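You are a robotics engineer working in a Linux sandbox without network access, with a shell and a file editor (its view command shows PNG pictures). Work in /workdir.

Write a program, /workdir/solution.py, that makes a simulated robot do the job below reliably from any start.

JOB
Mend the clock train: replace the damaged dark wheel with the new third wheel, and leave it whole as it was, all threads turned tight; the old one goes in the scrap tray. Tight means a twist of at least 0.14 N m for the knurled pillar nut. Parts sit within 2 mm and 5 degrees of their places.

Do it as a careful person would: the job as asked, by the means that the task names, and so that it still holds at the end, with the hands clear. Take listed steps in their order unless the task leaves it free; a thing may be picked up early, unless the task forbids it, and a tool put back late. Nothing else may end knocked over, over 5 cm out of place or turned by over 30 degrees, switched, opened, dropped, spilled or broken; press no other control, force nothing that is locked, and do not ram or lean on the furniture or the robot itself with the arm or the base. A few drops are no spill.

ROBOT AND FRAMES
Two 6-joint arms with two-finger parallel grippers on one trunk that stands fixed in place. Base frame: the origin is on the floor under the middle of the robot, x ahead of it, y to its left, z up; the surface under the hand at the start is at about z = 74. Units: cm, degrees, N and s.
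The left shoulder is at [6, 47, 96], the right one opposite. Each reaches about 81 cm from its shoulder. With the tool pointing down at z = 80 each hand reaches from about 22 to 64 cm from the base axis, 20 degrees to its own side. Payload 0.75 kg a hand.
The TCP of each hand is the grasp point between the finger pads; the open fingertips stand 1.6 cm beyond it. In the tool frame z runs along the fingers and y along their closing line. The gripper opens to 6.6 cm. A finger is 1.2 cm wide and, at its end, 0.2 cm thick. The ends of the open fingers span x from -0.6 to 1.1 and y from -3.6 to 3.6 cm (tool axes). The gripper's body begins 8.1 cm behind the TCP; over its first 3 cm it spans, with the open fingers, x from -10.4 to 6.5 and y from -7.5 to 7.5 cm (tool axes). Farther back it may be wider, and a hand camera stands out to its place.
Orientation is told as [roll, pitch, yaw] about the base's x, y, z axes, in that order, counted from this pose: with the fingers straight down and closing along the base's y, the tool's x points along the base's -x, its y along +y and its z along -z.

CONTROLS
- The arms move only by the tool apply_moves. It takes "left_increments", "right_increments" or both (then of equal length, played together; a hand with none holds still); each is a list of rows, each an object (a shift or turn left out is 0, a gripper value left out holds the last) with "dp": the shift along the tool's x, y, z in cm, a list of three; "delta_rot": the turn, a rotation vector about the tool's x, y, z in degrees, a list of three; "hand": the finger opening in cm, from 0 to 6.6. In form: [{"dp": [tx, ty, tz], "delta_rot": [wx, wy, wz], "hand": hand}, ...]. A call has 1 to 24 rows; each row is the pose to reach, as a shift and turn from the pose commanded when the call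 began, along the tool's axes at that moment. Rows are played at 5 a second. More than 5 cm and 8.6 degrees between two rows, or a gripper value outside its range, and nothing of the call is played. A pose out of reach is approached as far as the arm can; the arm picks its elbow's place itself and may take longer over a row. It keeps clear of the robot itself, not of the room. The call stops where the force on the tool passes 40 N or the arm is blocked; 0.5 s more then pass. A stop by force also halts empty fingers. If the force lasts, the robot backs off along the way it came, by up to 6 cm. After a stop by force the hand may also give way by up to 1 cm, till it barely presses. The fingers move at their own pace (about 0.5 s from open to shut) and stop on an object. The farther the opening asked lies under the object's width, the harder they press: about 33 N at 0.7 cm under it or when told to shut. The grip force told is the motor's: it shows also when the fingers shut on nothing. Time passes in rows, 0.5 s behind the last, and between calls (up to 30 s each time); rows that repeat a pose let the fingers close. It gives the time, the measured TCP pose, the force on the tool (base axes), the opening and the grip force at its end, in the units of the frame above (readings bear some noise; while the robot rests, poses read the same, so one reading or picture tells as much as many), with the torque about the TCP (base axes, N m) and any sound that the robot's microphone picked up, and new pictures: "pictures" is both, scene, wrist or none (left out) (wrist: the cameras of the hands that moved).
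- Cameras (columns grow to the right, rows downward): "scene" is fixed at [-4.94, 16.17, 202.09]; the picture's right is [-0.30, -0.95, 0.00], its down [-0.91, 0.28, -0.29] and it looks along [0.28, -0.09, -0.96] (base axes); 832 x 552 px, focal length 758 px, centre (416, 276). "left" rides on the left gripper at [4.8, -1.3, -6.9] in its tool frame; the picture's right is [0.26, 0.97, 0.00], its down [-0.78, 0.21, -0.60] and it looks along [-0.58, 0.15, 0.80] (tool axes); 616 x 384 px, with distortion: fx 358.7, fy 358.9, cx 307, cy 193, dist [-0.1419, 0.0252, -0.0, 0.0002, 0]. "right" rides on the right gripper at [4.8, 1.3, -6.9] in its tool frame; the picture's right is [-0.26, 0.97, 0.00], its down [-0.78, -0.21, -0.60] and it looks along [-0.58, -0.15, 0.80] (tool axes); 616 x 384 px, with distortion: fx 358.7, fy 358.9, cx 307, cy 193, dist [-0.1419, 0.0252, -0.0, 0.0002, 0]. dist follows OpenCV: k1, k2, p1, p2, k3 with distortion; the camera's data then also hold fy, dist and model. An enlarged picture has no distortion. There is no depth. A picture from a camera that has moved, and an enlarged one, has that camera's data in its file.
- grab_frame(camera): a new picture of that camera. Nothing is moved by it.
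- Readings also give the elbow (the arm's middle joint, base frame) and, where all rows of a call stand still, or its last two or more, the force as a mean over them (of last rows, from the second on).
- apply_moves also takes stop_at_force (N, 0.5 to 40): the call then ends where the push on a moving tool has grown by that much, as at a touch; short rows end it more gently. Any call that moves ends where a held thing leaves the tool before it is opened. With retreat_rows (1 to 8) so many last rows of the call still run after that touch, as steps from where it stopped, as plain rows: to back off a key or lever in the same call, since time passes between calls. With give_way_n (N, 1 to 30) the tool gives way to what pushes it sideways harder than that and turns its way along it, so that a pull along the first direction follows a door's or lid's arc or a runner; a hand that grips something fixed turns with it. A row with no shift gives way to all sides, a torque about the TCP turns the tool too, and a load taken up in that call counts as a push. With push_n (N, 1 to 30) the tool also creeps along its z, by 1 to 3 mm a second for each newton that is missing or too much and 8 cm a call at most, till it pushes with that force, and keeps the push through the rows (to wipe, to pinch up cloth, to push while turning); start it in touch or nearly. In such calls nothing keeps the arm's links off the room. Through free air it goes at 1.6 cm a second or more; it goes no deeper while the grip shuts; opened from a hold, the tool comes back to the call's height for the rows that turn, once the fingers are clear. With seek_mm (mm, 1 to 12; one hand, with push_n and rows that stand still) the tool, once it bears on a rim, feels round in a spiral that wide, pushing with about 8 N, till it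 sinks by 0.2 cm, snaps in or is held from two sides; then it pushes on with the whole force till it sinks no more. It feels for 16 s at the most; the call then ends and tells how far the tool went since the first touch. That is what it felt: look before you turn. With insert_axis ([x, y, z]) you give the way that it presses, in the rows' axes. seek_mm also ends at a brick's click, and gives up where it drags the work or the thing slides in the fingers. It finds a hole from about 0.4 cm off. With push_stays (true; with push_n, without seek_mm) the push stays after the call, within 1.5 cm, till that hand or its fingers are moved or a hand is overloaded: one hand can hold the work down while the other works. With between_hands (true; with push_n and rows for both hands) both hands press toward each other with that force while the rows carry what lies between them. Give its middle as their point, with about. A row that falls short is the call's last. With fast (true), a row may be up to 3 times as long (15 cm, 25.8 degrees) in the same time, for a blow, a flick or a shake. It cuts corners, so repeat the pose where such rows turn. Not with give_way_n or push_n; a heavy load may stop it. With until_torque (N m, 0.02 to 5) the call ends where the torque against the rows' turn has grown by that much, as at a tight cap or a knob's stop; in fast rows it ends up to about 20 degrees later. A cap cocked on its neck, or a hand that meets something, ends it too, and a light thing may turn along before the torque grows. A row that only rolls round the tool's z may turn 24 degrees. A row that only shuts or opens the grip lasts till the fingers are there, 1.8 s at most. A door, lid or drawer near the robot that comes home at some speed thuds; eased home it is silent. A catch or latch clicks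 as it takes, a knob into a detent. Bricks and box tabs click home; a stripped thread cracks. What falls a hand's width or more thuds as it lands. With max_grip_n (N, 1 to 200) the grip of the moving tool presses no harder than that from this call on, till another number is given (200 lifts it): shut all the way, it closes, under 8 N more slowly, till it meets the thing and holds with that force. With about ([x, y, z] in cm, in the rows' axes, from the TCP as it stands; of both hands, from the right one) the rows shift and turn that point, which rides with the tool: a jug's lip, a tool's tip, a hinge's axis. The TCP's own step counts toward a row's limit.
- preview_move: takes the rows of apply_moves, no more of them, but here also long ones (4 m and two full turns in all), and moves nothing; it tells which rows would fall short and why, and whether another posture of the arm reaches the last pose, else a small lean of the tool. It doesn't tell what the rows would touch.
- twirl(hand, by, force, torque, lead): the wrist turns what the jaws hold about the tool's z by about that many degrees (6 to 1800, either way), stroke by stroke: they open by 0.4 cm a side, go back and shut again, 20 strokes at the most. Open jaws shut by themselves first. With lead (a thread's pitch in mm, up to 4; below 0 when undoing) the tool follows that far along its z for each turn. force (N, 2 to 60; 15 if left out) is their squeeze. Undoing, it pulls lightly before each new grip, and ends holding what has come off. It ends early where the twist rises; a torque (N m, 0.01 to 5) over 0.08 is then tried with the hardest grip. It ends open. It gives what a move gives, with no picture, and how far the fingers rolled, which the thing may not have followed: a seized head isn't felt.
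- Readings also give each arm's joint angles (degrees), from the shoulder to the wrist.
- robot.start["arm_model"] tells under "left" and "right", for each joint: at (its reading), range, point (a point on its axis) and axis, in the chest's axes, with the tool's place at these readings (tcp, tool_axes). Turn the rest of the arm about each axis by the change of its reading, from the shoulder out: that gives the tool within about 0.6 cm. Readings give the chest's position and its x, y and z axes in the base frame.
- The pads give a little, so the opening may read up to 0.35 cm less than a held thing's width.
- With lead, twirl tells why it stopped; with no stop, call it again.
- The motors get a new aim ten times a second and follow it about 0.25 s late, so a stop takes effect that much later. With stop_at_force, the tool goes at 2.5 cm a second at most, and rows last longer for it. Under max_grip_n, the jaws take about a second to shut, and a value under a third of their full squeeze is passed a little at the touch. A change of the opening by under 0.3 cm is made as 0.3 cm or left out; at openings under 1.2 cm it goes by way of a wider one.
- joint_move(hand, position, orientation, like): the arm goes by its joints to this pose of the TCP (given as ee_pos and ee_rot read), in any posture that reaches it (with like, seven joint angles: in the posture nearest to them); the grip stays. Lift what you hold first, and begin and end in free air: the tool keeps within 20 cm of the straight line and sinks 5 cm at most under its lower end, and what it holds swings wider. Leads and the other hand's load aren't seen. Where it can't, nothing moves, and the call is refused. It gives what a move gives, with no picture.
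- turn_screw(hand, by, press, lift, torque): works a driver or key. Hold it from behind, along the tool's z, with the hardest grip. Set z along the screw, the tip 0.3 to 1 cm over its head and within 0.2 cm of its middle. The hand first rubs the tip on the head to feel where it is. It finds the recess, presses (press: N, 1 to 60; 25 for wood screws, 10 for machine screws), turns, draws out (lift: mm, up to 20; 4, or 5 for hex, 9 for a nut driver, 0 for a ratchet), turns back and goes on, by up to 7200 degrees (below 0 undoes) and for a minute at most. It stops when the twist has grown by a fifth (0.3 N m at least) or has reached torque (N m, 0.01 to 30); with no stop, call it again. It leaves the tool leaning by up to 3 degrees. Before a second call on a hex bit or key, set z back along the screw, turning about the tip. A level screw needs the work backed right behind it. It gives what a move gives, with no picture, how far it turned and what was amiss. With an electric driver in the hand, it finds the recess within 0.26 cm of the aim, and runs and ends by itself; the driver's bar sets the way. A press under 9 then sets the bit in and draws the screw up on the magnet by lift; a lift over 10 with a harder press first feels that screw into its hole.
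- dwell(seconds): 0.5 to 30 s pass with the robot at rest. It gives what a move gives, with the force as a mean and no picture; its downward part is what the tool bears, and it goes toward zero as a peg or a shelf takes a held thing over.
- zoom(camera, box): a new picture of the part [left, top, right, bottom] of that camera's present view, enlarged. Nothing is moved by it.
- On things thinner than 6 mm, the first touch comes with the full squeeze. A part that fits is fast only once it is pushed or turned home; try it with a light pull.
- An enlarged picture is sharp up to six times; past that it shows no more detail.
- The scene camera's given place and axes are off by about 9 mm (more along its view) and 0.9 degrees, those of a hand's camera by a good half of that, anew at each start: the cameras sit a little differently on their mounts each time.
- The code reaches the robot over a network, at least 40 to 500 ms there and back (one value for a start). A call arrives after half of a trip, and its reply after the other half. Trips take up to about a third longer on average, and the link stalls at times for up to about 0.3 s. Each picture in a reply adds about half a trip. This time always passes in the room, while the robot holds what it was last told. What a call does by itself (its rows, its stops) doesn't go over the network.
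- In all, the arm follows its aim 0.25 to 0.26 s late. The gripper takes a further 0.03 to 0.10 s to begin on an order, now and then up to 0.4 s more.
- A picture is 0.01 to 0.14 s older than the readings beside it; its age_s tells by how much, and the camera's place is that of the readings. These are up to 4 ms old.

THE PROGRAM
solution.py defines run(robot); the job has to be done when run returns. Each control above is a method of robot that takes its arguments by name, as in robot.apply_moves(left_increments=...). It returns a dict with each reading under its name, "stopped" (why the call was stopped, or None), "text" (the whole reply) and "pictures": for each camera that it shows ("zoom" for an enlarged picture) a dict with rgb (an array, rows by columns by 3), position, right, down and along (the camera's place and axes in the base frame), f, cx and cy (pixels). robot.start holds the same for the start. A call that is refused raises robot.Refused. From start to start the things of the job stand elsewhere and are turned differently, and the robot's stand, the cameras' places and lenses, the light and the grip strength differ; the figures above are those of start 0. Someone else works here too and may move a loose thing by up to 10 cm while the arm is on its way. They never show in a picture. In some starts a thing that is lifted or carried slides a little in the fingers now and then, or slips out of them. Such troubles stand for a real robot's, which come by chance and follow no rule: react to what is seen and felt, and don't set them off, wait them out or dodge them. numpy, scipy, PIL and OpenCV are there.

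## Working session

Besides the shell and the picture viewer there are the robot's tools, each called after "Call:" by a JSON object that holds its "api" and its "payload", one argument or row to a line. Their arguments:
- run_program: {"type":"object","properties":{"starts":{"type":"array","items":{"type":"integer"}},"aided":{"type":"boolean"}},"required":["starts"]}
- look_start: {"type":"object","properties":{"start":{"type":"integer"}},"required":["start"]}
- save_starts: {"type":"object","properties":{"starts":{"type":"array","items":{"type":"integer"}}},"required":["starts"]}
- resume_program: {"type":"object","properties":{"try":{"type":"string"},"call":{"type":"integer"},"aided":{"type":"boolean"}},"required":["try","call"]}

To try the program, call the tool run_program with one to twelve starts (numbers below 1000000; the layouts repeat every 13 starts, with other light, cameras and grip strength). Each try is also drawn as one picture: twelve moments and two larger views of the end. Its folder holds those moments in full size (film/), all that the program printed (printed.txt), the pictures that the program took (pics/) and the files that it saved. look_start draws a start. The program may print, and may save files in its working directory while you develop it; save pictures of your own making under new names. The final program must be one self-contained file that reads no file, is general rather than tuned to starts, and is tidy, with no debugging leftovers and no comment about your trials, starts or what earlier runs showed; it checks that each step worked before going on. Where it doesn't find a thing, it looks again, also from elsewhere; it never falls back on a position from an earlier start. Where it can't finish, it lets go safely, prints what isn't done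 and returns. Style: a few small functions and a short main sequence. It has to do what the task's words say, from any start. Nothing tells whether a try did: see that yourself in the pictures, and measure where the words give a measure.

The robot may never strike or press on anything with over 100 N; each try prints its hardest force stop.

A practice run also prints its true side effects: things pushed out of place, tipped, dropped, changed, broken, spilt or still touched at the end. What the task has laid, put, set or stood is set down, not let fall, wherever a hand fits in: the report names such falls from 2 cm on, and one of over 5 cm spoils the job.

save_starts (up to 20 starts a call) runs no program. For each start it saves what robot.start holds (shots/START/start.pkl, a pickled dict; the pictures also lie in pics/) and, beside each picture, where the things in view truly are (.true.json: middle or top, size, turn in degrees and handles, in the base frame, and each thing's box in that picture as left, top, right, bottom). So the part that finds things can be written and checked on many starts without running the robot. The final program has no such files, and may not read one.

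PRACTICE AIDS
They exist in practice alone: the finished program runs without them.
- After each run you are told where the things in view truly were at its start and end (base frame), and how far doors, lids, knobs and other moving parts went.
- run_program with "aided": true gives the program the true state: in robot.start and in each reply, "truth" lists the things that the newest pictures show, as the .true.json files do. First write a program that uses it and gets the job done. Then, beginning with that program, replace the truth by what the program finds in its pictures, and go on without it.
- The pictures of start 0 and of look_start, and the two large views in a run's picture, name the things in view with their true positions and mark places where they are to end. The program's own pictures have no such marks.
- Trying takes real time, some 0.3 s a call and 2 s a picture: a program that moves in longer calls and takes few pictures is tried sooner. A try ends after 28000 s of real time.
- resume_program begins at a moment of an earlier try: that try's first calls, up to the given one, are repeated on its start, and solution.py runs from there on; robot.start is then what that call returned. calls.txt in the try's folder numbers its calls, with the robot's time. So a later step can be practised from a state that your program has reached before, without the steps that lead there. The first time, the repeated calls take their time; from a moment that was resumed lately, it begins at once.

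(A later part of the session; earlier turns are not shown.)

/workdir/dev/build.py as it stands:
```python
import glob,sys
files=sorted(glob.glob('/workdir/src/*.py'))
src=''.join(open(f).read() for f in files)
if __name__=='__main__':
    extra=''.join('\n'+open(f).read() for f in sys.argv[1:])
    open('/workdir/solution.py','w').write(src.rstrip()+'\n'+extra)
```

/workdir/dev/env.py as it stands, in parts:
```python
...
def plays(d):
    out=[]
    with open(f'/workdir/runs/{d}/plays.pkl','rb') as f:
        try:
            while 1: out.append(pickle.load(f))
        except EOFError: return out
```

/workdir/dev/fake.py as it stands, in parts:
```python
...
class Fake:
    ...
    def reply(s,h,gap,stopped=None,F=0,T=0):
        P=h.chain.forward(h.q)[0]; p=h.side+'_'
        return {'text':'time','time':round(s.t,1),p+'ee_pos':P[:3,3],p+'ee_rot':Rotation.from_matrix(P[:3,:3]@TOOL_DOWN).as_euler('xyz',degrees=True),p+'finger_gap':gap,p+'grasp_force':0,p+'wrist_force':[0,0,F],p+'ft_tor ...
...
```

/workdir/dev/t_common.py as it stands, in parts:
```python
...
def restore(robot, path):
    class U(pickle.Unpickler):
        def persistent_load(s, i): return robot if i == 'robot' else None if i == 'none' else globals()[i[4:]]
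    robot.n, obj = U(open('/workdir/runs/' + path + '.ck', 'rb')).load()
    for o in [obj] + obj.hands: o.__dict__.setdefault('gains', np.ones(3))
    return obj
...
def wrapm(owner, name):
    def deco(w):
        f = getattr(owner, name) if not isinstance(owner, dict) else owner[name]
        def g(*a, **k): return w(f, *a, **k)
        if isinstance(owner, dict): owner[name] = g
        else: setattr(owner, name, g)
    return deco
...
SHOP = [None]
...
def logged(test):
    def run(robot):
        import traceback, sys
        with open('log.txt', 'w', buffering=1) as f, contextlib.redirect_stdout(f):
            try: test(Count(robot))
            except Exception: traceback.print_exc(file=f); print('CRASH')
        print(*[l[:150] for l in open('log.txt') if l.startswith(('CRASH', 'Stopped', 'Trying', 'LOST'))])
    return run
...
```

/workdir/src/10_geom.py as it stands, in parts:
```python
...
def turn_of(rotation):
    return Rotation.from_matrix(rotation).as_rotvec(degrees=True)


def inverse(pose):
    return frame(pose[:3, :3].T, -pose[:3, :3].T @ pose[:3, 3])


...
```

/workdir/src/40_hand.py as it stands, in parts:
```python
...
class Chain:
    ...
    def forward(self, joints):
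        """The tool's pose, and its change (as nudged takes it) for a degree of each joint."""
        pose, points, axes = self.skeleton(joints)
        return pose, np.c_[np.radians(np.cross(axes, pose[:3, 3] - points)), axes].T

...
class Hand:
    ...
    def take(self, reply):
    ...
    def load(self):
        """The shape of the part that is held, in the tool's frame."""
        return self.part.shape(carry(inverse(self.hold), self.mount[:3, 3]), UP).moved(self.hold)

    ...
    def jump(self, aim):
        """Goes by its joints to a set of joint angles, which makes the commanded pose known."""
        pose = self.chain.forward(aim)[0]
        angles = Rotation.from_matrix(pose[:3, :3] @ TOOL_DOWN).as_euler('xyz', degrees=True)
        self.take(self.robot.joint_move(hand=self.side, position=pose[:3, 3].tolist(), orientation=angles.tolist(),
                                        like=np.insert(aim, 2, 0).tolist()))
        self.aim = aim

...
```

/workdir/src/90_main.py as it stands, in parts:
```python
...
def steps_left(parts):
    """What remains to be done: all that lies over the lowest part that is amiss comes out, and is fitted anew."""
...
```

Call:
{"api": "resume_program", "payload": {
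  "try": "070_start177",
  "call": 173,
  "aided": true
}}

```text
start 177: the program ran to its end; ended at 387 s after 14 calls; force stops 0; side effects: ct bridge is still touched; picture: runs/071_start177/film.png
truly, at the start (base frame, cm): spring barrel middle [50.7, -10.8, 78.9], turned -135.0 degrees; centre wheel middle [48.1, -13.5, 78.9], turned -135.0 degrees; third wheel middle [32.9, -16.9, 75.7], turned -64.0 degrees; escape wheel middle [43.8, -17.8, 78.9], turned -135.0 degrees; train bridge middle [47.7, -13.8, 81.8], turned -135.0 degrees; knurled pillar nut middle [53.9, -7.6, 82.7], turned -135.0 degrees; knurled pillar nut middle [41.6, -19.9, 82.7], turned -135.0 degrees; damaged dark wheel middle [45.8, -15.8, 78.9], turned -135.0 degrees; scrap top [31.1, -26.2, 74.4], turned -135.0 degrees; scrap tray middle [31.1, -26.2, 75.2], turned -135.0 degrees; leaflet middle [59.1, -30.3, 87.3], turned -133.0 degrees; wheel block middle [59.4, 1.4, 75.0], turned -135.0 degrees
truly, at the end (base frame, cm): spring barrel middle [50.7, -10.8, 78.9], turned -134.0 degrees; centre wheel middle [48.0, -13.4, 78.9], turned -135.0 degrees; third wheel middle [32.9, -16.9, 75.7], turned -64.0 degrees; escape wheel middle [43.8, -17.8, 78.9], turned -135.0 degrees; train bridge middle [45.8, -0.2, 85.7], turned -155.0 degrees; knurled pillar nut middle [44.3, 3.4, 74.7], turned -129.0 degrees; knurled pillar nut middle [26.6, -13.7, 74.7], turned -99.0 degrees; damaged dark wheel middle [45.7, -15.8, 78.9], turned -129.0 degrees; scrap top [31.1, -26.2, 74.4], turned -135.0 degrees; wheel block middle [59.4, 1.4, 75.0], turned -135.0 degrees; scrap tray middle [31.1, -26.2, 75.2], turned -135.0 degrees; leaflet middle [59.1, -30.3, 87.3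], turned -133.0 degrees
Trying again: the left arm was held up on its way.
 CRASH
```

```bash
cd /workdir && cat runs/071_start177/log.txt | cut -c1-220; cat runs/071_start177/calls.txt | tail -20 | cut -c1-300; ls runs/071_start177
```

```text
== turn_over train bridge t 353.9 16:20
  sight k1 l t 364.8 False [-0.    0.   -0.   -0.   -0.03  0.  ] sup 0.00 n 0 sd [0.31 0.34 0.25]
  settle True [-0.02  0.    0.06] [-0.1   0.09  0.17] dt 0.0
   stay [-0.07 -0.06 -0.14] dt 1.3 F [-2.   2.2 -1.7]
Trying again: the left arm was held up on its way.
Traceback (most recent call last):
  File "solution.py", line 2197, in attempt
    step(shop, part)
    ~~~~^^^^^^^^^^^^
  File "solution.py", line 1894, in turn_over
    shop.travel(hand, shifted(top, UP * 2))
    ~~~~~~~~~~~^^^^^^^^^^^^^^^^^^^^^^^^^^^^
  File "solution.py", line 1494, in travel
    return hand.follow(up + [top] + down, gap=gap)
           ~~~~~~~~~~~^^^^^^^^^^^^^^^^^^^^^^^^^^^^
  File "solution.py", line 772, in follow
    raise Failed(f'the {self.side} arm was held up on its way')
<run_path>.Failed: the left arm was held up on its way

During handling of the above exception, another exception occurred:

Traceback (most recent call last):
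  File "solution.py", line 2402, in run
    try: test(Count(robot))
         ~~~~^^^^^^^^^^^^^^
  File "solution.py", line 2433, in test
    for step, part in steps_left(w.parts)[:1]: attempt(w, step, part)
                                               ~~~~~~~^^^^^^^^^^^^^^^
  File "solution.py", line 2292, in g
    def g(*a, **k): return w(f, *a, **k)
                           ~^^^^^^^^^^^^
  File "solution.py", line 2351, in _
    print('==', step.__name__, part.name, 't', w.robot.last['time'], time.strftime('%H:%M')); f(w, step, part); checkpoint(w.robot, '%s%d' % (step.__name__, w.parts.index(part)), w)
                                                                                              ~^^^^^^^^^^^^^^^
  File "solution.py", line 2201, in attempt
    free_hand(shop)
    ~~~~~~~~~^^^^^^
  File "solution.py", line 2178, in free_hand
    hand.line(shop.raised(hand, hand.pose, 86), speed=1.5, free=False)
    ~~~~~~~~~^^^^^^^^^^^^^^^^^^^^^^^^^^^^^^^^^^^^^^^^^^^^^^^^^^^^^^^^^
  File "solution.py", line 801, in line
    raise Failed(f'a place is out of the {self.side} arm\'s reach')
<run_path>.Failed: a place is out of the left arm's reach
CRASH
168 346.9 s apply_moves
169 349.8 s apply_moves
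170 350.6 s apply_moves
171 352.1 s apply_moves
172 353.7 s apply_moves
173 353.9 s grab_frame
174 357.7 s apply_moves
175 363.2 s apply_moves
176 364.8 s apply_moves
177 365.0 s grab_frame
178 366.2 s apply_moves
179 367.6 s apply_moves
180 369.1 s apply_moves
181 370.3 s apply_moves
182 371.4 s apply_moves
183 375.9 s apply_moves
184 381.5 s apply_moves
185 384.4 s apply_moves
186 385.3 s joint_move
187 386.6 s joint_move
calls.txt
film
film.png
k001_look.pkl
log.txt
pics
plays.pkl
printed.txt
solution.py
```

View /workdir/runs/071_start177/film.png

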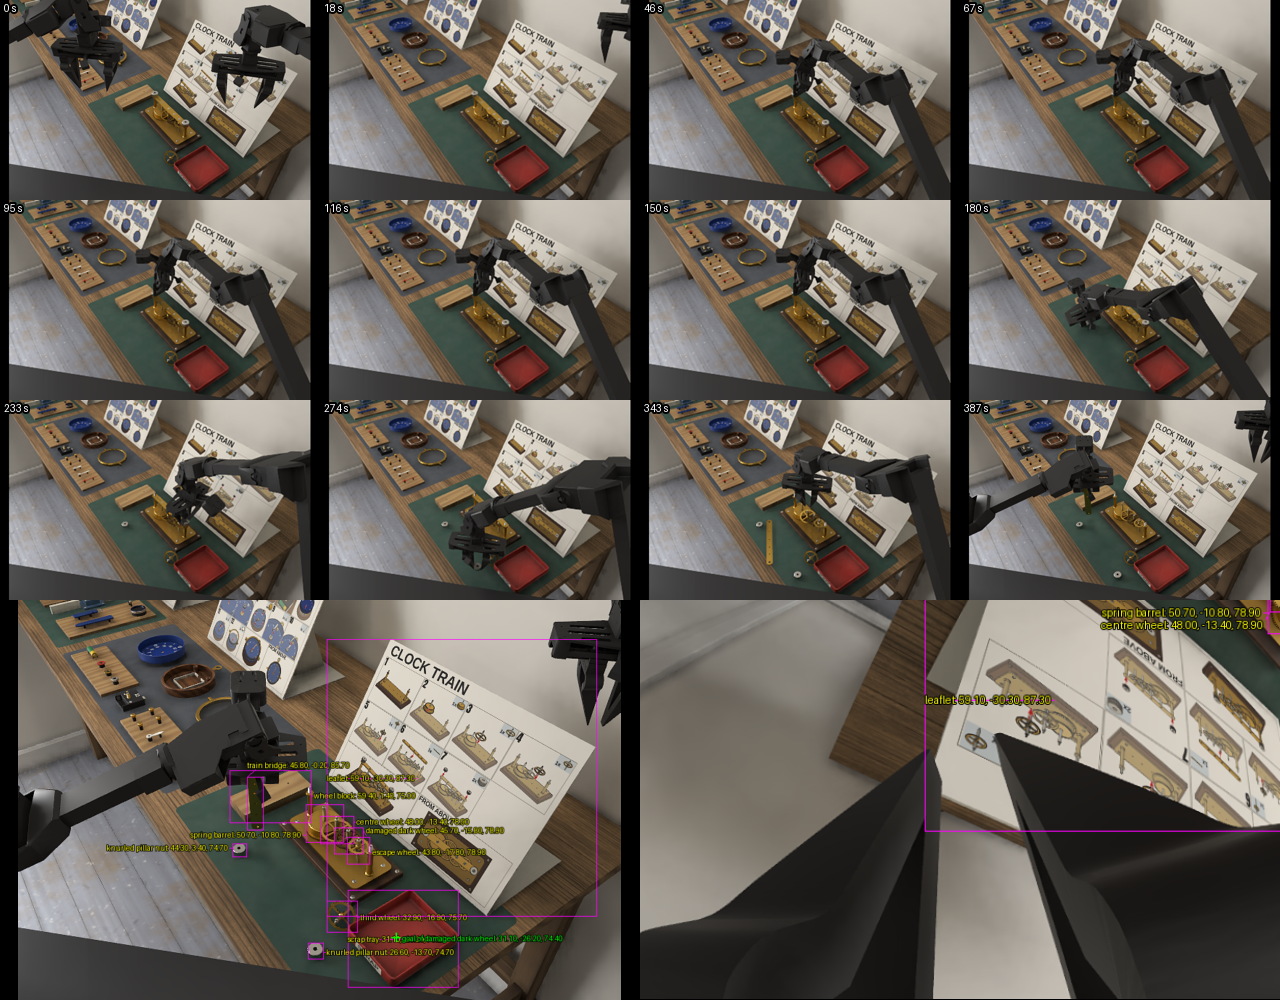

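```bash
cd /workdir && python3 - <<'E'
import pickle,numpy as np
np.set_printoptions(precision=1,suppress=True,linewidth=200)
f=open('runs/071_start177/plays.pkl','rb');R=[]
while 1:
    try:R.append(pickle.load(f))
    except EOFError:break
for r in R[-3:]:
    print(r['who'],r['t'],r['t1'],r['stopped'],'F',r['F0'],r['F1'])
    print(' q0',r['q0'],'q1',r['q1'],'aim1',r['aim1'],'p1',r['p1'][:3,3])
    print(r['aims'])
E
```

```text
['grip', 'turn_over', 'attempt'] 370.3 371.4 None F [-2.9  7.9  4.2] [-3.1  4.   5.9]
 q0 [  64.3   59.    52.5   -2.6   67.1 -101.8] q1 [  64.3   59.    52.6   -2.7   67.  -101.7] aim1 [  64.4   58.6   52.2   -2.8   66.3 -102. ] p1 [32.3 -4.5 75.7]
[[  64.4   58.6   52.2   -2.8   66.3 -102. ]
 [  64.4   58.6   52.2   -2.8   66.3 -102. ]]
['line', 'lift', 'turn_over'] 371.4 375.9 None F [-3.1  4.   5.9] [-3.5  6.  -3.1]
 q0 [  64.3   59.    52.6   -2.7   67.  -101.7] q1 [  64.3   50.7   36.5   -2.6   91.8 -101.8] aim1 [  64.3   49.5   35.9   -2.7   91.6 -101.6] p1 [32.2 -4.6 92.3]
[[  64.3   56.2   51.4   -2.7   68.  -101.7]
 [  64.3   55.3   51.4   -2.7   69.  -101.7]
 [  64.3   54.4   51.3   -2.7   70.  -101.7]
 [  64.3   53.6   50.9   -2.7   71.1 -101.7]
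 [  64.3   52.8   50.6   -2.7   72.3 -101.7]
 [  64.3   52.    50.2   -2.7   73.4 -101.7]
 [  64.3   51.4   49.6   -2.7   74.6 -101.7]
 [  64.3   50.8   49.    -2.7   75.9 -101.7]
 [  64.3   50.1   48.3   -2.7   77.2 -101.7]
 [  64.3   49.7   47.4   -2.7   78.6 -101.7]
 [  64.3   49.2   46.5   -2.7   80.  -101.7]
 [  64.3   48.7   45.5   -2.7   81.4 -101.7]
 [  64.3   48.5   44.2   -2.7   82.9 -101.7]
 [  64.3   48.2   42.9   -2.7   84.5 -101.7]
 [  64.3   48.    41.5   -2.7   86.1 -101.7]
 [  64.3   49.5   39.7   -2.7   87.9 -101.7]
 [  64.3   49.5   37.8   -2.7   89.8 -101.7]
 [  64.3   49.5   35.9   -2.7   91.6 -101.6]
 [  64.3   49.5   35.9   -2.7   91.6 -101.6]]
['travel', 'turn_over', 'attempt'] 375.9 384.4 None F [-3.5  6.  -3.1] [ 2.7 -4.6  1.8]
 q0 [  64.3   50.7   36.5   -2.6   91.8 -101.8] q1 [ 64.2  69.8   2.2 -36.7 101.2  68.6] aim1 [ 64.2  48.8  43.8 -37.4  79.9  82.1] p1 [43.4 -2.2 93.6]
[[  64.4   46.5   34.3   -2.6   95.3 -101.6]
 [  64.5   45.    31.6   -2.6   99.5 -101.5]
 [  64.5   44.6   26.7   -2.6  104.8 -101.5]
 [  64.5   49.3   14.7   -2.6  113.6 -101.4]
 [  64.3   49.4   15.8   -4.   112.8  -95. ]
 [  64.3   49.5   16.    -5.3  112.1  -88.6]
 [  64.3   49.7   16.2   -6.5  111.4  -82.2]
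 [  64.3   49.8   16.4   -7.8  110.8  -75.8]
 [  64.3   50.    16.6   -9.1  110.1  -69.4]
 [  64.3   50.1   16.8  -10.4  109.4  -63. ]
 [  64.3   50.3   17.   -11.7  108.7  -56.6]
 [  64.3   50.4   17.2  -13.   108.1  -50.2]
 [  64.3   50.6   17.4  -14.2  107.4  -43.7]
 [  64.3   50.7   17.6  -15.5  106.7  -37.3]
 [  64.3   50.9   17.8  -16.8  106.   -30.9]
 [  64.3   51.    18.   -18.1  105.4  -24.5]
 [  64.2   51.2   18.2  -19.4  104.7  -18.1]
 [  64.2   51.3   18.4  -20.6  104.   -11.7]
 [  64.2   51.4   18.5  -21.9  103.3   -5.3]
 [  64.2   51.6   18.7  -23.2  102.7    1.1]
 [  64.2   51.7   18.9  -24.5  102.     7.5]
 [  64.2   51.9   19.1  -25.8  101.3   14. ]
 [  64.2   52.    19.3  -27.1  100.7   20.4]
 [  64.2   52.2   19.5  -28.3  100.    26.8]
 [  64.2   52.3   19.7  -29.6   99.3   33.2]
 [  64.2   52.5   19.9  -30.9   98.6   39.6]
 [  64.2   52.6   20.1  -32.2   98.    46. ]
 [  64.2   52.8   20.3  -33.5   97.3   52.4]
 [  64.2   52.9   20.5  -34.8   96.6   58.8]
 [  64.2   53.1   20.7  -36.    95.9   65.2]
 [  64.2   53.2   20.9  -37.3   95.3   71.7]
 [  64.2   48.2   32.6  -36.8   88.5   76.2]
 [  64.2   47.3   39.2  -37.1   83.8   79.4]
 [  64.2   48.8   43.8  -37.4   79.9   82.1]
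 [  64.2   48.8   43.8  -37.4   79.9   82.1]]
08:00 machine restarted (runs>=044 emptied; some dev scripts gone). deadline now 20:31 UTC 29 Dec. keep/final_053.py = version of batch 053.
batch 053 (unaided 200-211): 9/12; fails 205 (new wheel left tilted at 43,-6 though 'fitted'; escape out of reach), 208 (2nd nut at 20.5,-10.8), 211 (dark wheel slipped -> floor)
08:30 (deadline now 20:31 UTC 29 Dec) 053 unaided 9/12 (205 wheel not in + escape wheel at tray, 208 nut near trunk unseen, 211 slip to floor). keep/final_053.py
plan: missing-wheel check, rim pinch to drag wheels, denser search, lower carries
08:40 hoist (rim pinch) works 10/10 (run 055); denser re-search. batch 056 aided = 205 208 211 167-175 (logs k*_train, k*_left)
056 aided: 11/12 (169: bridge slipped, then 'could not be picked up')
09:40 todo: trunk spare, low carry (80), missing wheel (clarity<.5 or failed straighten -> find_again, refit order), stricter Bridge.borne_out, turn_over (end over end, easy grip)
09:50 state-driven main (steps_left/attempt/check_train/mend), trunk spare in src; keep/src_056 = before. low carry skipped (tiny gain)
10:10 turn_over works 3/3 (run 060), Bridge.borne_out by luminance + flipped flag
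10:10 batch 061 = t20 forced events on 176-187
```

```bash
cd /workdir && cat src/70_plan.py; sed -n 300,368p src/50_bench.py
```

```text
# ---------------------------------------------------------------- planning
# A hold is (its effort, hand, lean, height): one way to have a part in the fingers, whatever the spin.

HOVER, SPARES, NO_MARGIN, STEADY_BEND = 4., (1.25, .5, 0), -.25, 40


def effort(hand, poses):
    """How awkward a tool pose, or each of several, is for an arm; infinite out of its reach."""
    slack = hand.chain.slack(poses)
    twist = wrap(bearing(poses[..., :3, 1].T) - 90 - bearing((poses[..., :3, 3] - hand.chain.shoulder).T))
    lean, roll = np.degrees([np.arccos(-poses[..., 2, 2].clip(-1, 1)), np.arcsin(np.abs(poses[..., 2, 1]).clip(0, 1))])
    return np.where(slack > .5, lean / 40 + (twist / 110) ** 2 + roll / 15 + np.maximum(0, 4 - slack) / 3, np.inf)


def sweep(relief, hand, nut, lean):
    """The first and the last spin of the widest stroke that a hand can give a nut with its arm steady."""
    outward = bearing(carry(inverse(nut.seat), hand.chain.shoulder)) + 180
    runs = [[outward]]
    for spin in outward + np.arange(-160, 161, 5):
        if relief.allows(hand, nut.seat @ nut.grasp(spin, lean), nut.opening, bend=STEADY_BEND):
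            runs[-1].append(spin)
        else:
            runs.append([spin + 5])
    widest = max(runs, key=len)
    return widest[min(1, len(widest) - 1)], widest[-1]


def seat_poses(relief, hand, part, hold):
    """The tool poses that put a held part on its seat, each with its effort, the easiest first."""
    poses = np.array([part.seat @ spun(spin) @ inverse(hold) for spin in part.seat_spins])
    efforts = effort(hand, poses) + part.blindness(poses)
    for index in np.argsort(efforts):
        if efforts[index] < np.inf and relief.workable(hand, poses[index], part, part.lift):
            yield efforts[index], poses[index]


def fitting_holds(shop, part):
    """The holds in which a part can be taken from its seat or put on it."""
    holds, relief = [], shop.relief(part)
    for hand in shop.hands:
        for rank, lean in enumerate(part.leans):
            if isinstance(part, Nut):
                first, last = sweep(relief, hand, part, lean)
                midway = effort(hand, part.seat @ part.grasp((first + last) / 2, lean))
                efforts = [600 / (last - first) + lean / 25 + midway] if last - first > 35 else []
            else:
                efforts = [next(seat_poses(relief, hand, part, inverse(part.grasp(spin, lean))), [np.inf])[0] + rank / 2
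                           for spin in part.spins[:2]]
            holds += [(min(efforts), hand, lean, None)] if min(efforts, default=np.inf) < np.inf else []
    if not holds:
        raise Failed(f'the seat of the {part.name} is out of reach')
    return sorted(holds, key=lambda hold: hold[0])


def all_holds(shop, part):
    ways = [(lean, None) for lean in part.leans] + list(part.other_holds)
    return [(0, hand, *way) for hand in shop.hands for way in ways]


def grasps(relief, part, pose, holds, spins):
    """Each hold and grasp with which a part can be taken from a pose, the easiest first."""
    options = [(hold, part.grasp(spin, *hold[2:])) for hold in holds for spin in spins]
    efforts = [hold[0] + effort(hold[1], pose @ grasp) for hold, grasp in options]
    rise = part.lift if part.fitted and pose is part.pose else HOVER
    for index in np.argsort(efforts):
        hold, grasp = options[index]
        if efforts[index] < np.inf and relief.workable(hold[1], pose @ grasp, part, rise):
            yield hold, grasp


def lying_poses(shop, relief, part, in_tray):
    """All poses in which a part could be laid in the tray, or on free mat; and the drawbacks of each.

    No part is to go back to where it lay, no wheel is to roll against the trunk, and the nuts are to leave the
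    mat beside the movement to the bridge.
    """
    bench, poses, drawbacks = shop.bench, [], []
    free = np.insert(bench.places[::6, ::6][relief.room[::6, ::6] > 1], 2, TABLE, axis=1)
    places = carry(shop.tray.pose, [UP * shop.tray.floor]) if in_tray else free
    detour = np.linalg.norm(places - part.seat[:3, 3], axis=1) / 20
    detour += ramp(np.linalg.norm((places - part.middle(part.pose))[:, :2], axis=1), 4, 2)
    if isinstance(part, Wheel):
        detour += 2 * ramp(places[:, 0], TRUNK_FRONT + 11, TRUNK_FRONT + 5)
    if isinstance(part, Nut):
        detour += 1.5 * ramp(np.abs(carry(inverse(shop.movement.pose), places)[:, 0]), 16, 11)
    for azimuth in bearing(shop.movement.pose[:3, 0]) + np.arange(0, 360, 15):
        room = bench.read(relief.room, places[:, None] + carry(spun(azimuth), part.footprint)).min(1) + in_tray
        poses += [spun(azimuth, place) @ part.rests[0] for place in places[room > .6]]
        drawbacks += list((1 / room.clip(.6, 4) + detour)[room > .6])
    return np.reshape(poses, (-1, 4, 4)), np.array(drawbacks)


def resting_pose(shop, hand, part, grasp, holds, spare):
    """Where a hand best lays a part: on the mat, for one of the holds to take it again; without any, in the tray."""
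    relief = shop.relief(part, spare)
    lying, drawbacks = lying_poses(shop, relief, part, not holds)
    takers = [(extra, other, lying @ part.grasp(half, *way)) for extra, other, *way in holds for half in (0, 180)]
    later = np.array([extra + effort(other, poses) for extra, other, poses in takers] or [0 * drawbacks])
    poses = np.concatenate([lying @ part.tipping(grasp) @ spun(half - yaw_of(grasp)) for half in (0, 180)])
    poses[:, 2, 3] += np.clip(TABLE - carry(poses @ grasp, finger_points(part.opening)[:60])[..., 2].min(1), 0, 1.7)
    efforts = effort(hand, poses @ grasp) + np.tile(drawbacks + later.min(0), 2)
    order = np.argsort(efforts)[:np.isfinite(efforts).sum()]
    for batch in np.array_split(order, len(order) // 200 + 1):
        batch = batch[relief.clears(poses[batch] @ grasp, part.opening)]
        places = batch % max(len(lying), 1)
        clear = [relief.clears(taken[places], part.opening) & (cost[places] < later.min(0)[places] + 1.5)
                 for (_, _, taken), cost in zip(takers, later)]
        for index in batch[np.any(clear, 0)][:20] if holds else batch:
            rest = lying[index % len(lying)]
            rolled = [swung(rest, rest[:3, 3], UP * roll) for roll in {0, part.roll * spare, -part.roll * spare}]
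            if relief.workable(hand, poses[index] @ grasp, part, HOVER) and (
                    not holds or all(any(grasps(relief, part, pose, holds, (0, 180))) for pose in rolled)):
                return poses[index]
    return None


def first_move(shop, part, holds, next_holds):
    """A hand and grasp, of the holds, to take a part with, and a pose to lay it in for the next holds; or None."""
    for spare in SPARES + (NO_MARGIN,) * (not part.fitted):
        relief, useless = shop.relief(part, 0 if part.fitted else min(spare, .5)), []
        for hold, grasp in grasps(relief, part, part.pose, holds, part.spins):
            pose = None if hold in useless else resting_pose(shop, hold[1], part, grasp, next_holds, max(spare, 0))
            if pose is not None:
                return hold[1], grasp, pose
            useless.append(hold)
    return None


def drag_move(shop, part):
    """A hand, its pose with the fingertips at a part, and the way to draw that into the open; or None."""
    relief, roomy, outline = shop.relief(part, NO_MARGIN), shop.relief(part, .5), part.outline(part.pose)
    touches = sorted(((hand, pose) for hand in shop.hands for pose in part.touches()), key=lambda touch: effort(*touch))
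    touches = [touch for touch in touches if relief.allows(*touch, part.drag_gap, -.5)]
    ways = [length * heading(azimuth) for length in (3, 5, 8, 12) for azimuth in range(0, 360, 20)]
    ways.sort(key=lambda way: np.linalg.norm(way) / 4 - shop.bench.read(relief.room, outline + way).clip(0, 2).min())
    for way in ways if touches else ():
        under = shop.bench.read(relief.known, np.linspace(outline, outline + way, 8))
        if under[-1].max() == 0 and np.diff(np.sum(under > part.drag_lift, 1)).max() <= 0 and any(
                grasps(roomy, part, shifted(part.pose, way), all_holds(shop, part), part.spins)):
            for hand, pose in touches:
                shifts = way, UP * HOVER, way + UP * HOVER
                free = all(relief.allows(hand, shifted(pose, shift), part.drag_gap) for shift in shifts)
                if free and hand.straight(pose, shifted(pose, way), hand.joints_for(pose)):
                    return hand, pose, way
    return None


def tipping_arc(bridge, grasp):
    """The tool poses that set the hanging bridge on its far end and lay it over, till it lies in a grasp."""
    tip, tilts = carry(grasp, FINGERTIP), np.arange(0, 91, 10)
    sense, length = np.sign(tip[0]), abs(tip[0]) + 9.4
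    return [bridge.pose @ shifted(swung(grasp, tip, (0, sense * 35 * ramp(tilt, 80, 20), 0)),
                                  length * np.array([sense * min(out - .75, 0), 0, up]))
            for tilt, (up, out, _) in zip(tilts, map(heading, tilts))]


def turning_move(shop, bridge, holds):
    """A hand, and grasps of the holds to take the bridge and to leave it, from opposite sides of the tool; or None."""
    relief, earlier = shop.relief(bridge), []
    for (_, hand, *_), grasp in grasps(relief, bridge, bridge.pose, holds, bridge.spins):
        others = [each for taker, each in earlier if taker is hand and inverse(each)[0, 3] * inverse(grasp)[0, 3] < 0]
        for first, last in [(grasp, other) for other in others] + [(other, grasp) for other in others]:
            if all(relief.allows(hand, pose, bridge.opening) for pose in tipping_arc(bridge, last)):
                return hand, first, last
        earlier.append((hand, grasp))
    return None


def last_move(shop, hand, holds):
    """The pose in which a hand is to lay its part, and the grasp; at a pinch it is laid askew, or for any hold."""
    part, grasp = hand.part, inverse(hand.hold)
    options = [(grasp, holds, spare) for spare in SPARES]
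    options += [(grasp @ swung(np.eye(4), FINGERTIP, (0, tilt, 0)), holds, 0) for tilt in (5, -5, 10, -10)]
    for grasp, takers, spare in options + [(grasp, all_holds(shop, part), 0)]:
        pose = resting_pose(shop, hand, part, grasp, takers, spare)
        if pose is not None:
            return pose, grasp
    raise Failed(f'there is no place to lay the {part.name}')
        """The broad patches of wood on the mat."""
        inside = np.zeros(self.SIZE, np.uint8)
        paint(inside, np.argwhere(self.closed(self.mat * near, 9, cv2.MORPH_OPEN))[:, ::-1], 0, 1)
        return cv2.morphologyEx(inside * wood, cv2.MORPH_OPEN, cv2.getStructuringElement(cv2.MORPH_ELLIPSE, (17, 17)))

    def slopes(self, paper, offsets):
        """Each large sheet of paper is taken for a leaflet that rises steeply from its edge nearest the movement."""
        heights = np.zeros(self.SIZE)
        for contour in cv2.findContours(paper, cv2.RETR_EXTERNAL, cv2.CHAIN_APPROX_SIMPLE)[0]:
            if cv2.contourArea(contour) * self.CELL ** 2 > 150:
                inside = self.closed(cv2.fillPoly(np.zeros_like(paper), [contour], 1), 41) > 0
                nearest = offsets[inside][np.linalg.norm(offsets[inside], axis=1).argmin()]
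                heights[inside] = np.clip(2.9 * (offsets[inside] - nearest) @ unit(nearest), 1, 28)
        return heights

    def cells(self, points):
        return np.clip((points[..., :2] - self.CORNER) / self.CELL + .5, 0, np.array(self.SIZE) - 1).astype(int)

    def read(self, layer, points):
        cells = self.cells(points)
        return layer[cells[..., 0], cells[..., 1]]

    def widened(self, layer, by):
        return cv2.dilate(layer, np.ones((2 * round(by / self.CELL) + 1,) * 2, np.uint8))


class Relief:
    """The bench with the known shapes on it, as the gripper has to keep clear of it, with so much to spare.

    room is how far the free mat reaches round each cell. The fingers keep over the known heights, and the
    gripper's body over the rough ones, which allow for clutter wherever there is no mat.
    """
    CLUTTER = 3.

    def __init__(self, bench, shapes, spare):
        self.bench, self.spare, tops = bench, spare, np.zeros(bench.SIZE, np.float32)
        solids = [corners for shape in shapes for _, corners in shape.solids]
        for corners in sorted(solids, key=lambda corners: corners[:, 2].max()):
            paint(tops, bench.cells(corners)[:, ::-1], 0, corners[:, 2].max() - TABLE)
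        self.room = cv2.distanceTransform(bench.mat * (tops == 0), cv2.DIST_L2, 5) * bench.CELL
        tops = np.maximum(tops, bench.heights)
        tops[bench.places[..., 0] < TRUNK_FRONT - 2.5] = TRUNK_TOP - TABLE
        self.known = bench.widened(tops, .25 + spare)
        self.rough = bench.widened(np.maximum(tops, self.CLUTTER * (bench.mat == 0)), 1 + spare)

    def height_over(self, layer, points):
        return np.min(points[..., 2] - self.bench.read(layer, points), -1) - TABLE

    def clears(self, poses, gap, margin=-.1):
        """Whether the gripper keeps over what is under it, at a pose or at each of several."""
        fingers = self.height_over(self.known, carry(poses, finger_points(round(gap, 1))))
        return np.minimum(fingers, self.height_over(self.rough, carry(poses, GRIPPER_BODY)) - .9 - self.spare) > margin

    def allows(self, hand, pose, gap, margin=-.1, bend=17):
        """Whether a hand can take a pose with play in its elbow and wrist, and clear of the things and the robot."""
        joints = hand.joints_for(pose) if self.clears(pose, gap, margin) else None
        loose = joints is not None and joints[2] > bend + 4 * self.spare and joints[4] > 12 and abs(joints[5]) < 165
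        return loose and hand.clear_of_trunk(joints, gap, .6 * self.spare)

    def workable(self, hand, pose, part, rise):
        """Whether a hand can come down on a part from so high."""
        above = shifted(pose, UP * rise)
        return self.allows(hand, pose, part.opening) and self.allows(hand, above, part.opening, bend=14)

    def passable(self, hand, start, end):
        """Whether the way between two sets of joint angles leads through free air."""
        points = np.vstack([hand.lowest_points(), GRIPPER_BODY])
        return all(self.height_over(self.rough, carry(hand.pose_at(joints), points)) > 1.2
                   and hand.clear_of_trunk(joints, hand.gap) for joints in np.linspace(start, end, 25)[1:-1])
```

```bash
cd /workdir && cat > dev/t26.py <<'E'

@wrapm(Hand, 'jump')
def _(f, h, aim):
    b = h.joints; t = h.robot.last['time']; f(h, aim)
    print('  JUMP from', b, 'aim', aim, 'got', h.joints, h.reply['left_joint angles'], 'dt %.1f' % (h.robot.last['time'] - t), h.reply['stopped'], h.force)
def test(robot):
    w = SHOP[0] = restore(robot, '070_start177/g6'); w.parts[4].worn = True
    print(w.hands[0].side, w.hands[0].chain.limits)
    step, part = steps_left(w.parts)[0]
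    try: step(w, part)
    except Failed as e: print('FAILED', e)
    h = w.busy
    print(h.reply['text'])
    aim = h.joints + [0, -24, 42, 0, -21, 13]
    back = inverse(h.chain.forward(h.aim)[0]); st = back @ h.chain.forward(aim)[0]
    print(robot.preview_move(left_increments=[{'dp': st[:3, 3].tolist(), 'delta_rot': turn_of(st[:3, :3]).tolist()}])['text'])
    h.jump(aim); print(h.reply['text'])
    h.take(robot.dwell(seconds=2)); print('after dwell', h.joints)
    h.jump(aim + [0, -12, 15, 0, -3, 0]); print(h.reply['text'])
    h.take(robot.dwell(seconds=2)); print('after dwell', h.joints)
    h.jump(aim + [-10, -25, 30, 10, -3, 0]); print(h.reply['text'])
run = logged(test)
E
python3 dev/build.py dev/t_common.py dev/t26.py && python3 - <<'E'
import pickle,glob,numpy as np
np.set_printoptions(precision=1,suppress=True,linewidth=200)
n=0;low=[]
for p in sorted(glob.glob('/workdir/runs/*/plays.pkl')):
    f=open(p,'rb')
    while 1:
        try:r=pickle.load(f)
        except Exception:break
        n+=1
        m=r['aims'][:,2].min()
        if m<20 and 'q1' in r: low.append((m,r['q1'][2],r['aim1'][2] if r['aim1'] is not None else np.nan,p.split('/')[3],r['who'][:2]))
print(n,len(low))
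for l in sorted(low,key=lambda l:l[0])[:40]: print('%.1f q1 %.1f aim1 %.1f'%l[:3],l[3:])
E
```

```text
38831 11
14.7 q1 2.2 aim1 43.8 ('071_start177', ['travel', 'turn_over'])
15.7 q1 76.8 aim1 76.3 ('039_start41', ['travel', 'park'])
16.1 q1 2.2 aim1 44.0 ('070_start177', ['travel', 'turn_over'])
16.3 q1 79.7 aim1 79.5 ('067_start197', ['travel', 'park'])
17.0 q1 79.1 aim1 78.8 ('070_start180', ['travel', 'park'])
17.9 q1 90.5 aim1 90.1 ('060_start169', ['travel', 'turn_over'])
18.5 q1 102.2 aim1 102.3 ('031_start41', ['travel', 'lay'])
18.8 q1 83.3 aim1 82.1 ('062_start186', ['travel', 'park'])
19.1 q1 34.8 aim1 34.0 ('058_start169', ['travel', 'turn_over'])
19.8 q1 77.4 aim1 76.9 ('030_start34', ['travel', 'park'])
19.9 q1 22.8 aim1 19.9 ('030_start34', ['swing', 'go_back'])
```

Call:
{"api": "resume_program", "payload": {
  "try": "070_start177",
  "call": 173,
  "aided": true
}}

```text
start 177: the program ran to its end; ended at 396 s after 20 calls; force stops 0; side effects: ct bridge is still touched; picture: runs/072_start177/film.png
truly, at the start (base frame, cm): spring barrel middle [50.7, -10.8, 78.9], turned -135.0 degrees; centre wheel middle [48.1, -13.5, 78.9], turned -135.0 degrees; third wheel middle [32.9, -16.9, 75.7], turned -64.0 degrees; escape wheel middle [43.8, -17.8, 78.9], turned -135.0 degrees; train bridge middle [47.7, -13.8, 81.8], turned -135.0 degrees; knurled pillar nut middle [53.9, -7.6, 82.7], turned -135.0 degrees; knurled pillar nut middle [41.6, -19.9, 82.7], turned -135.0 degrees; damaged dark wheel middle [45.8, -15.8, 78.9], turned -135.0 degrees; scrap top [31.1, -26.2, 74.4], turned -135.0 degrees; scrap tray middle [31.1, -26.2, 75.2], turned -135.0 degrees; leaflet middle [59.1, -30.3, 87.3], turned -133.0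 degrees; wheel block middle [59.4, 1.4, 75.0], turned -135.0 degrees
truly, at the end (base frame, cm): spring barrel middle [50.7, -10.8, 78.9], turned -134.0 degrees; centre wheel middle [48.0, -13.4, 78.9], turned -135.0 degrees; third wheel middle [32.9, -16.9, 75.7], turned -64.0 degrees; escape wheel middle [43.8, -17.8, 78.9], turned -135.0 degrees; train bridge middle [45.1, 4.4, 87.7], turned -114.0 degrees; knurled pillar nut middle [44.3, 3.4, 74.7], turned -129.0 degrees; knurled pillar nut middle [26.6, -13.7, 74.7], turned -99.0 degrees; damaged dark wheel middle [45.7, -15.8, 78.9], turned -129.0 degrees; scrap top [31.1, -26.2, 74.4], turned -135.0 degrees; wheel block middle [59.4, 1.4, 75.0], turned -135.0 degrees; leaflet middle [59.1, -30.3, 87.3], turned -133.0 degrees; sweep hand middle [66.5, 23.3, 76.1], turned -135.0 degrees; scrap tray middle [31.1, -26.2, 75.2], turned -135.0 degrees; long clock hand middle [70.6, 27.0, 76.0], turned -135.0 degrees
```

```bash
cd /workdir; cat runs/072_start177/log.txt | grep -v "^right\|^chest" | cut -c1-260
```

```text
left [[-175.  175.]
 [-104.   70.]
 [   2.  178.]
 [-175.  175.]
 [-105.  126.]
 [-175.  175.]]
  sight k1 l t 364.8 False [-0.    0.   -0.   -0.   -0.03  0.  ] sup 0.00 n 0 sd [0.31 0.34 0.25]
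  settle True [0.01 0.03 0.04] [ 0.08  0.14 -0.03] dt 0.0
  JUMP from [ 64.2  70.2   2.2 -36.7 101.2  68.6] aim [ 64.49  47.38  43.73 -37.45  80.07  82.09] got [ 64.2  70.1   2.2 -36.7 101.1  68.6] [64.2, 70.1, 0.0, 2.2, -36.7, 101.1, 68.6] dt 0.9 None [ 1.3 -3.2 -0.4]
  JUMP from [ 64.2  70.1   2.2 -36.7 101.1  68.6] aim [ 64.2   68.93   1.65 -36.7  101.09  68.6 ] got [ 64.2  70.2   2.2 -36.5 101.2  68.6] [64.2, 70.2, 0.0, 2.2, -36.5, 101.2, 68.6] dt 1.3 None [ 2.1 -3.4  1.2]
   stay [-0.07 -0.04 -0.04] dt 1.3 F [ 2.1 -3.4  1.2]
FAILED the left arm was held up on its way
time: 386.3
left_ee_pos: [42.54, -1.9, 93.49]
left_ee_rot: [4.7, -35.6, 12.3]
left_wrist_force: [2.1, -3.4, 1.2]
left_ft_torque: [0.03, -0.04, 0.0]
left_finger_gap: 1.97
left_grasp_force: 6.8
left_joint angles: [64.2, 70.2, 0.0, 2.2, -36.5, 101.2, 68.6]
left_elbow: [19.1, 19.79, 100.61]
left hand would fall short: row 1 (row 1: joint 2, 3 at its end (1 is at the shoulder); short by 1.6 cm and 5.0 degrees; another posture of the arm reaches the last pose)
  JUMP from [ 64.2  70.2   2.2 -36.5 101.2  68.6] aim [ 64.2  46.2  44.2 -36.5  80.2  81.6] got [ 64.2  68.8   2.3 -36.6 100.7  68.9] [64.2, 68.8, 0.0, 2.3, -36.6, 100.7, 68.9] dt 1.8 None [ 2.3 -4.8  1.1]
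time: 388.1
left_ee_pos: [42.66, -2.05, 94.89]
left_ee_rot: [2.6, -36.2, 13.5]
left_wrist_force: [2.3, -4.8, 1.1]
left_ft_torque: [-0.01, -0.05, 0.0]
left_finger_gap: 1.97
left_grasp_force: 6.8
left_joint angles: [64.2, 68.8, 0.0, 2.3, -36.6, 100.7, 68.9]
left_elbow: [19.11, 19.91, 101.3]
after dwell [ 64.2  68.9   2.2 -36.6 100.7  68.9]
  JUMP from [ 64.2  68.9   2.2 -36.6 100.7  68.9] aim [ 64.2  34.2  59.2 -36.5  77.2  81.6] got [ 64.2  68.9   2.1 -36.6 100.7  68.9] [64.2, 68.9, 0.0, 2.1, -36.6, 100.7, 68.9] dt 1.1 None [ 1.5 -3.7  1. ]
time: 391.9
left_ee_pos: [42.66, -2.05, 94.92]
left_ee_rot: [2.5, -36.2, 13.6]
left_wrist_force: [1.5, -3.7, 1.0]
left_ft_torque: [-0.05, -0.02, 0.03]
left_finger_gap: 1.97
left_grasp_force: 6.8
left_joint angles: [64.2, 68.9, 0.0, 2.1, -36.6, 100.7, 68.9]
left_elbow: [19.11, 19.91, 101.3]
after dwell [ 64.2  68.9   2.1 -36.6 100.7  68.9]
  JUMP from [ 64.2  68.9   2.1 -36.6 100.7  68.9] aim [ 54.2  21.2  74.2 -26.5  77.2  81.6] got [ 60.2  66.8   1.7 -33.7 109.5  66.7] [60.2, 66.8, 0.0, 1.7, -33.7, 109.5, 66.7] dt 1.2 None [-0.8  2.7 -4.9]
time: 395.7
left_ee_pos: [43.6, 2.42, 96.38]
left_ee_rot: [8.2, -30.7, 16.5]
left_wrist_force: [-0.8, 2.7, -4.9]
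left_ft_torque: [-0.01, -0.03, 0.04]
left_finger_gap: 1.97
left_grasp_force: 6.9
left_joint angles: [60.2, 66.8, 0.0, 1.7, -33.7, 109.5, 66.7]
left_elbow: [20.89, 21.0, 102.42]
```

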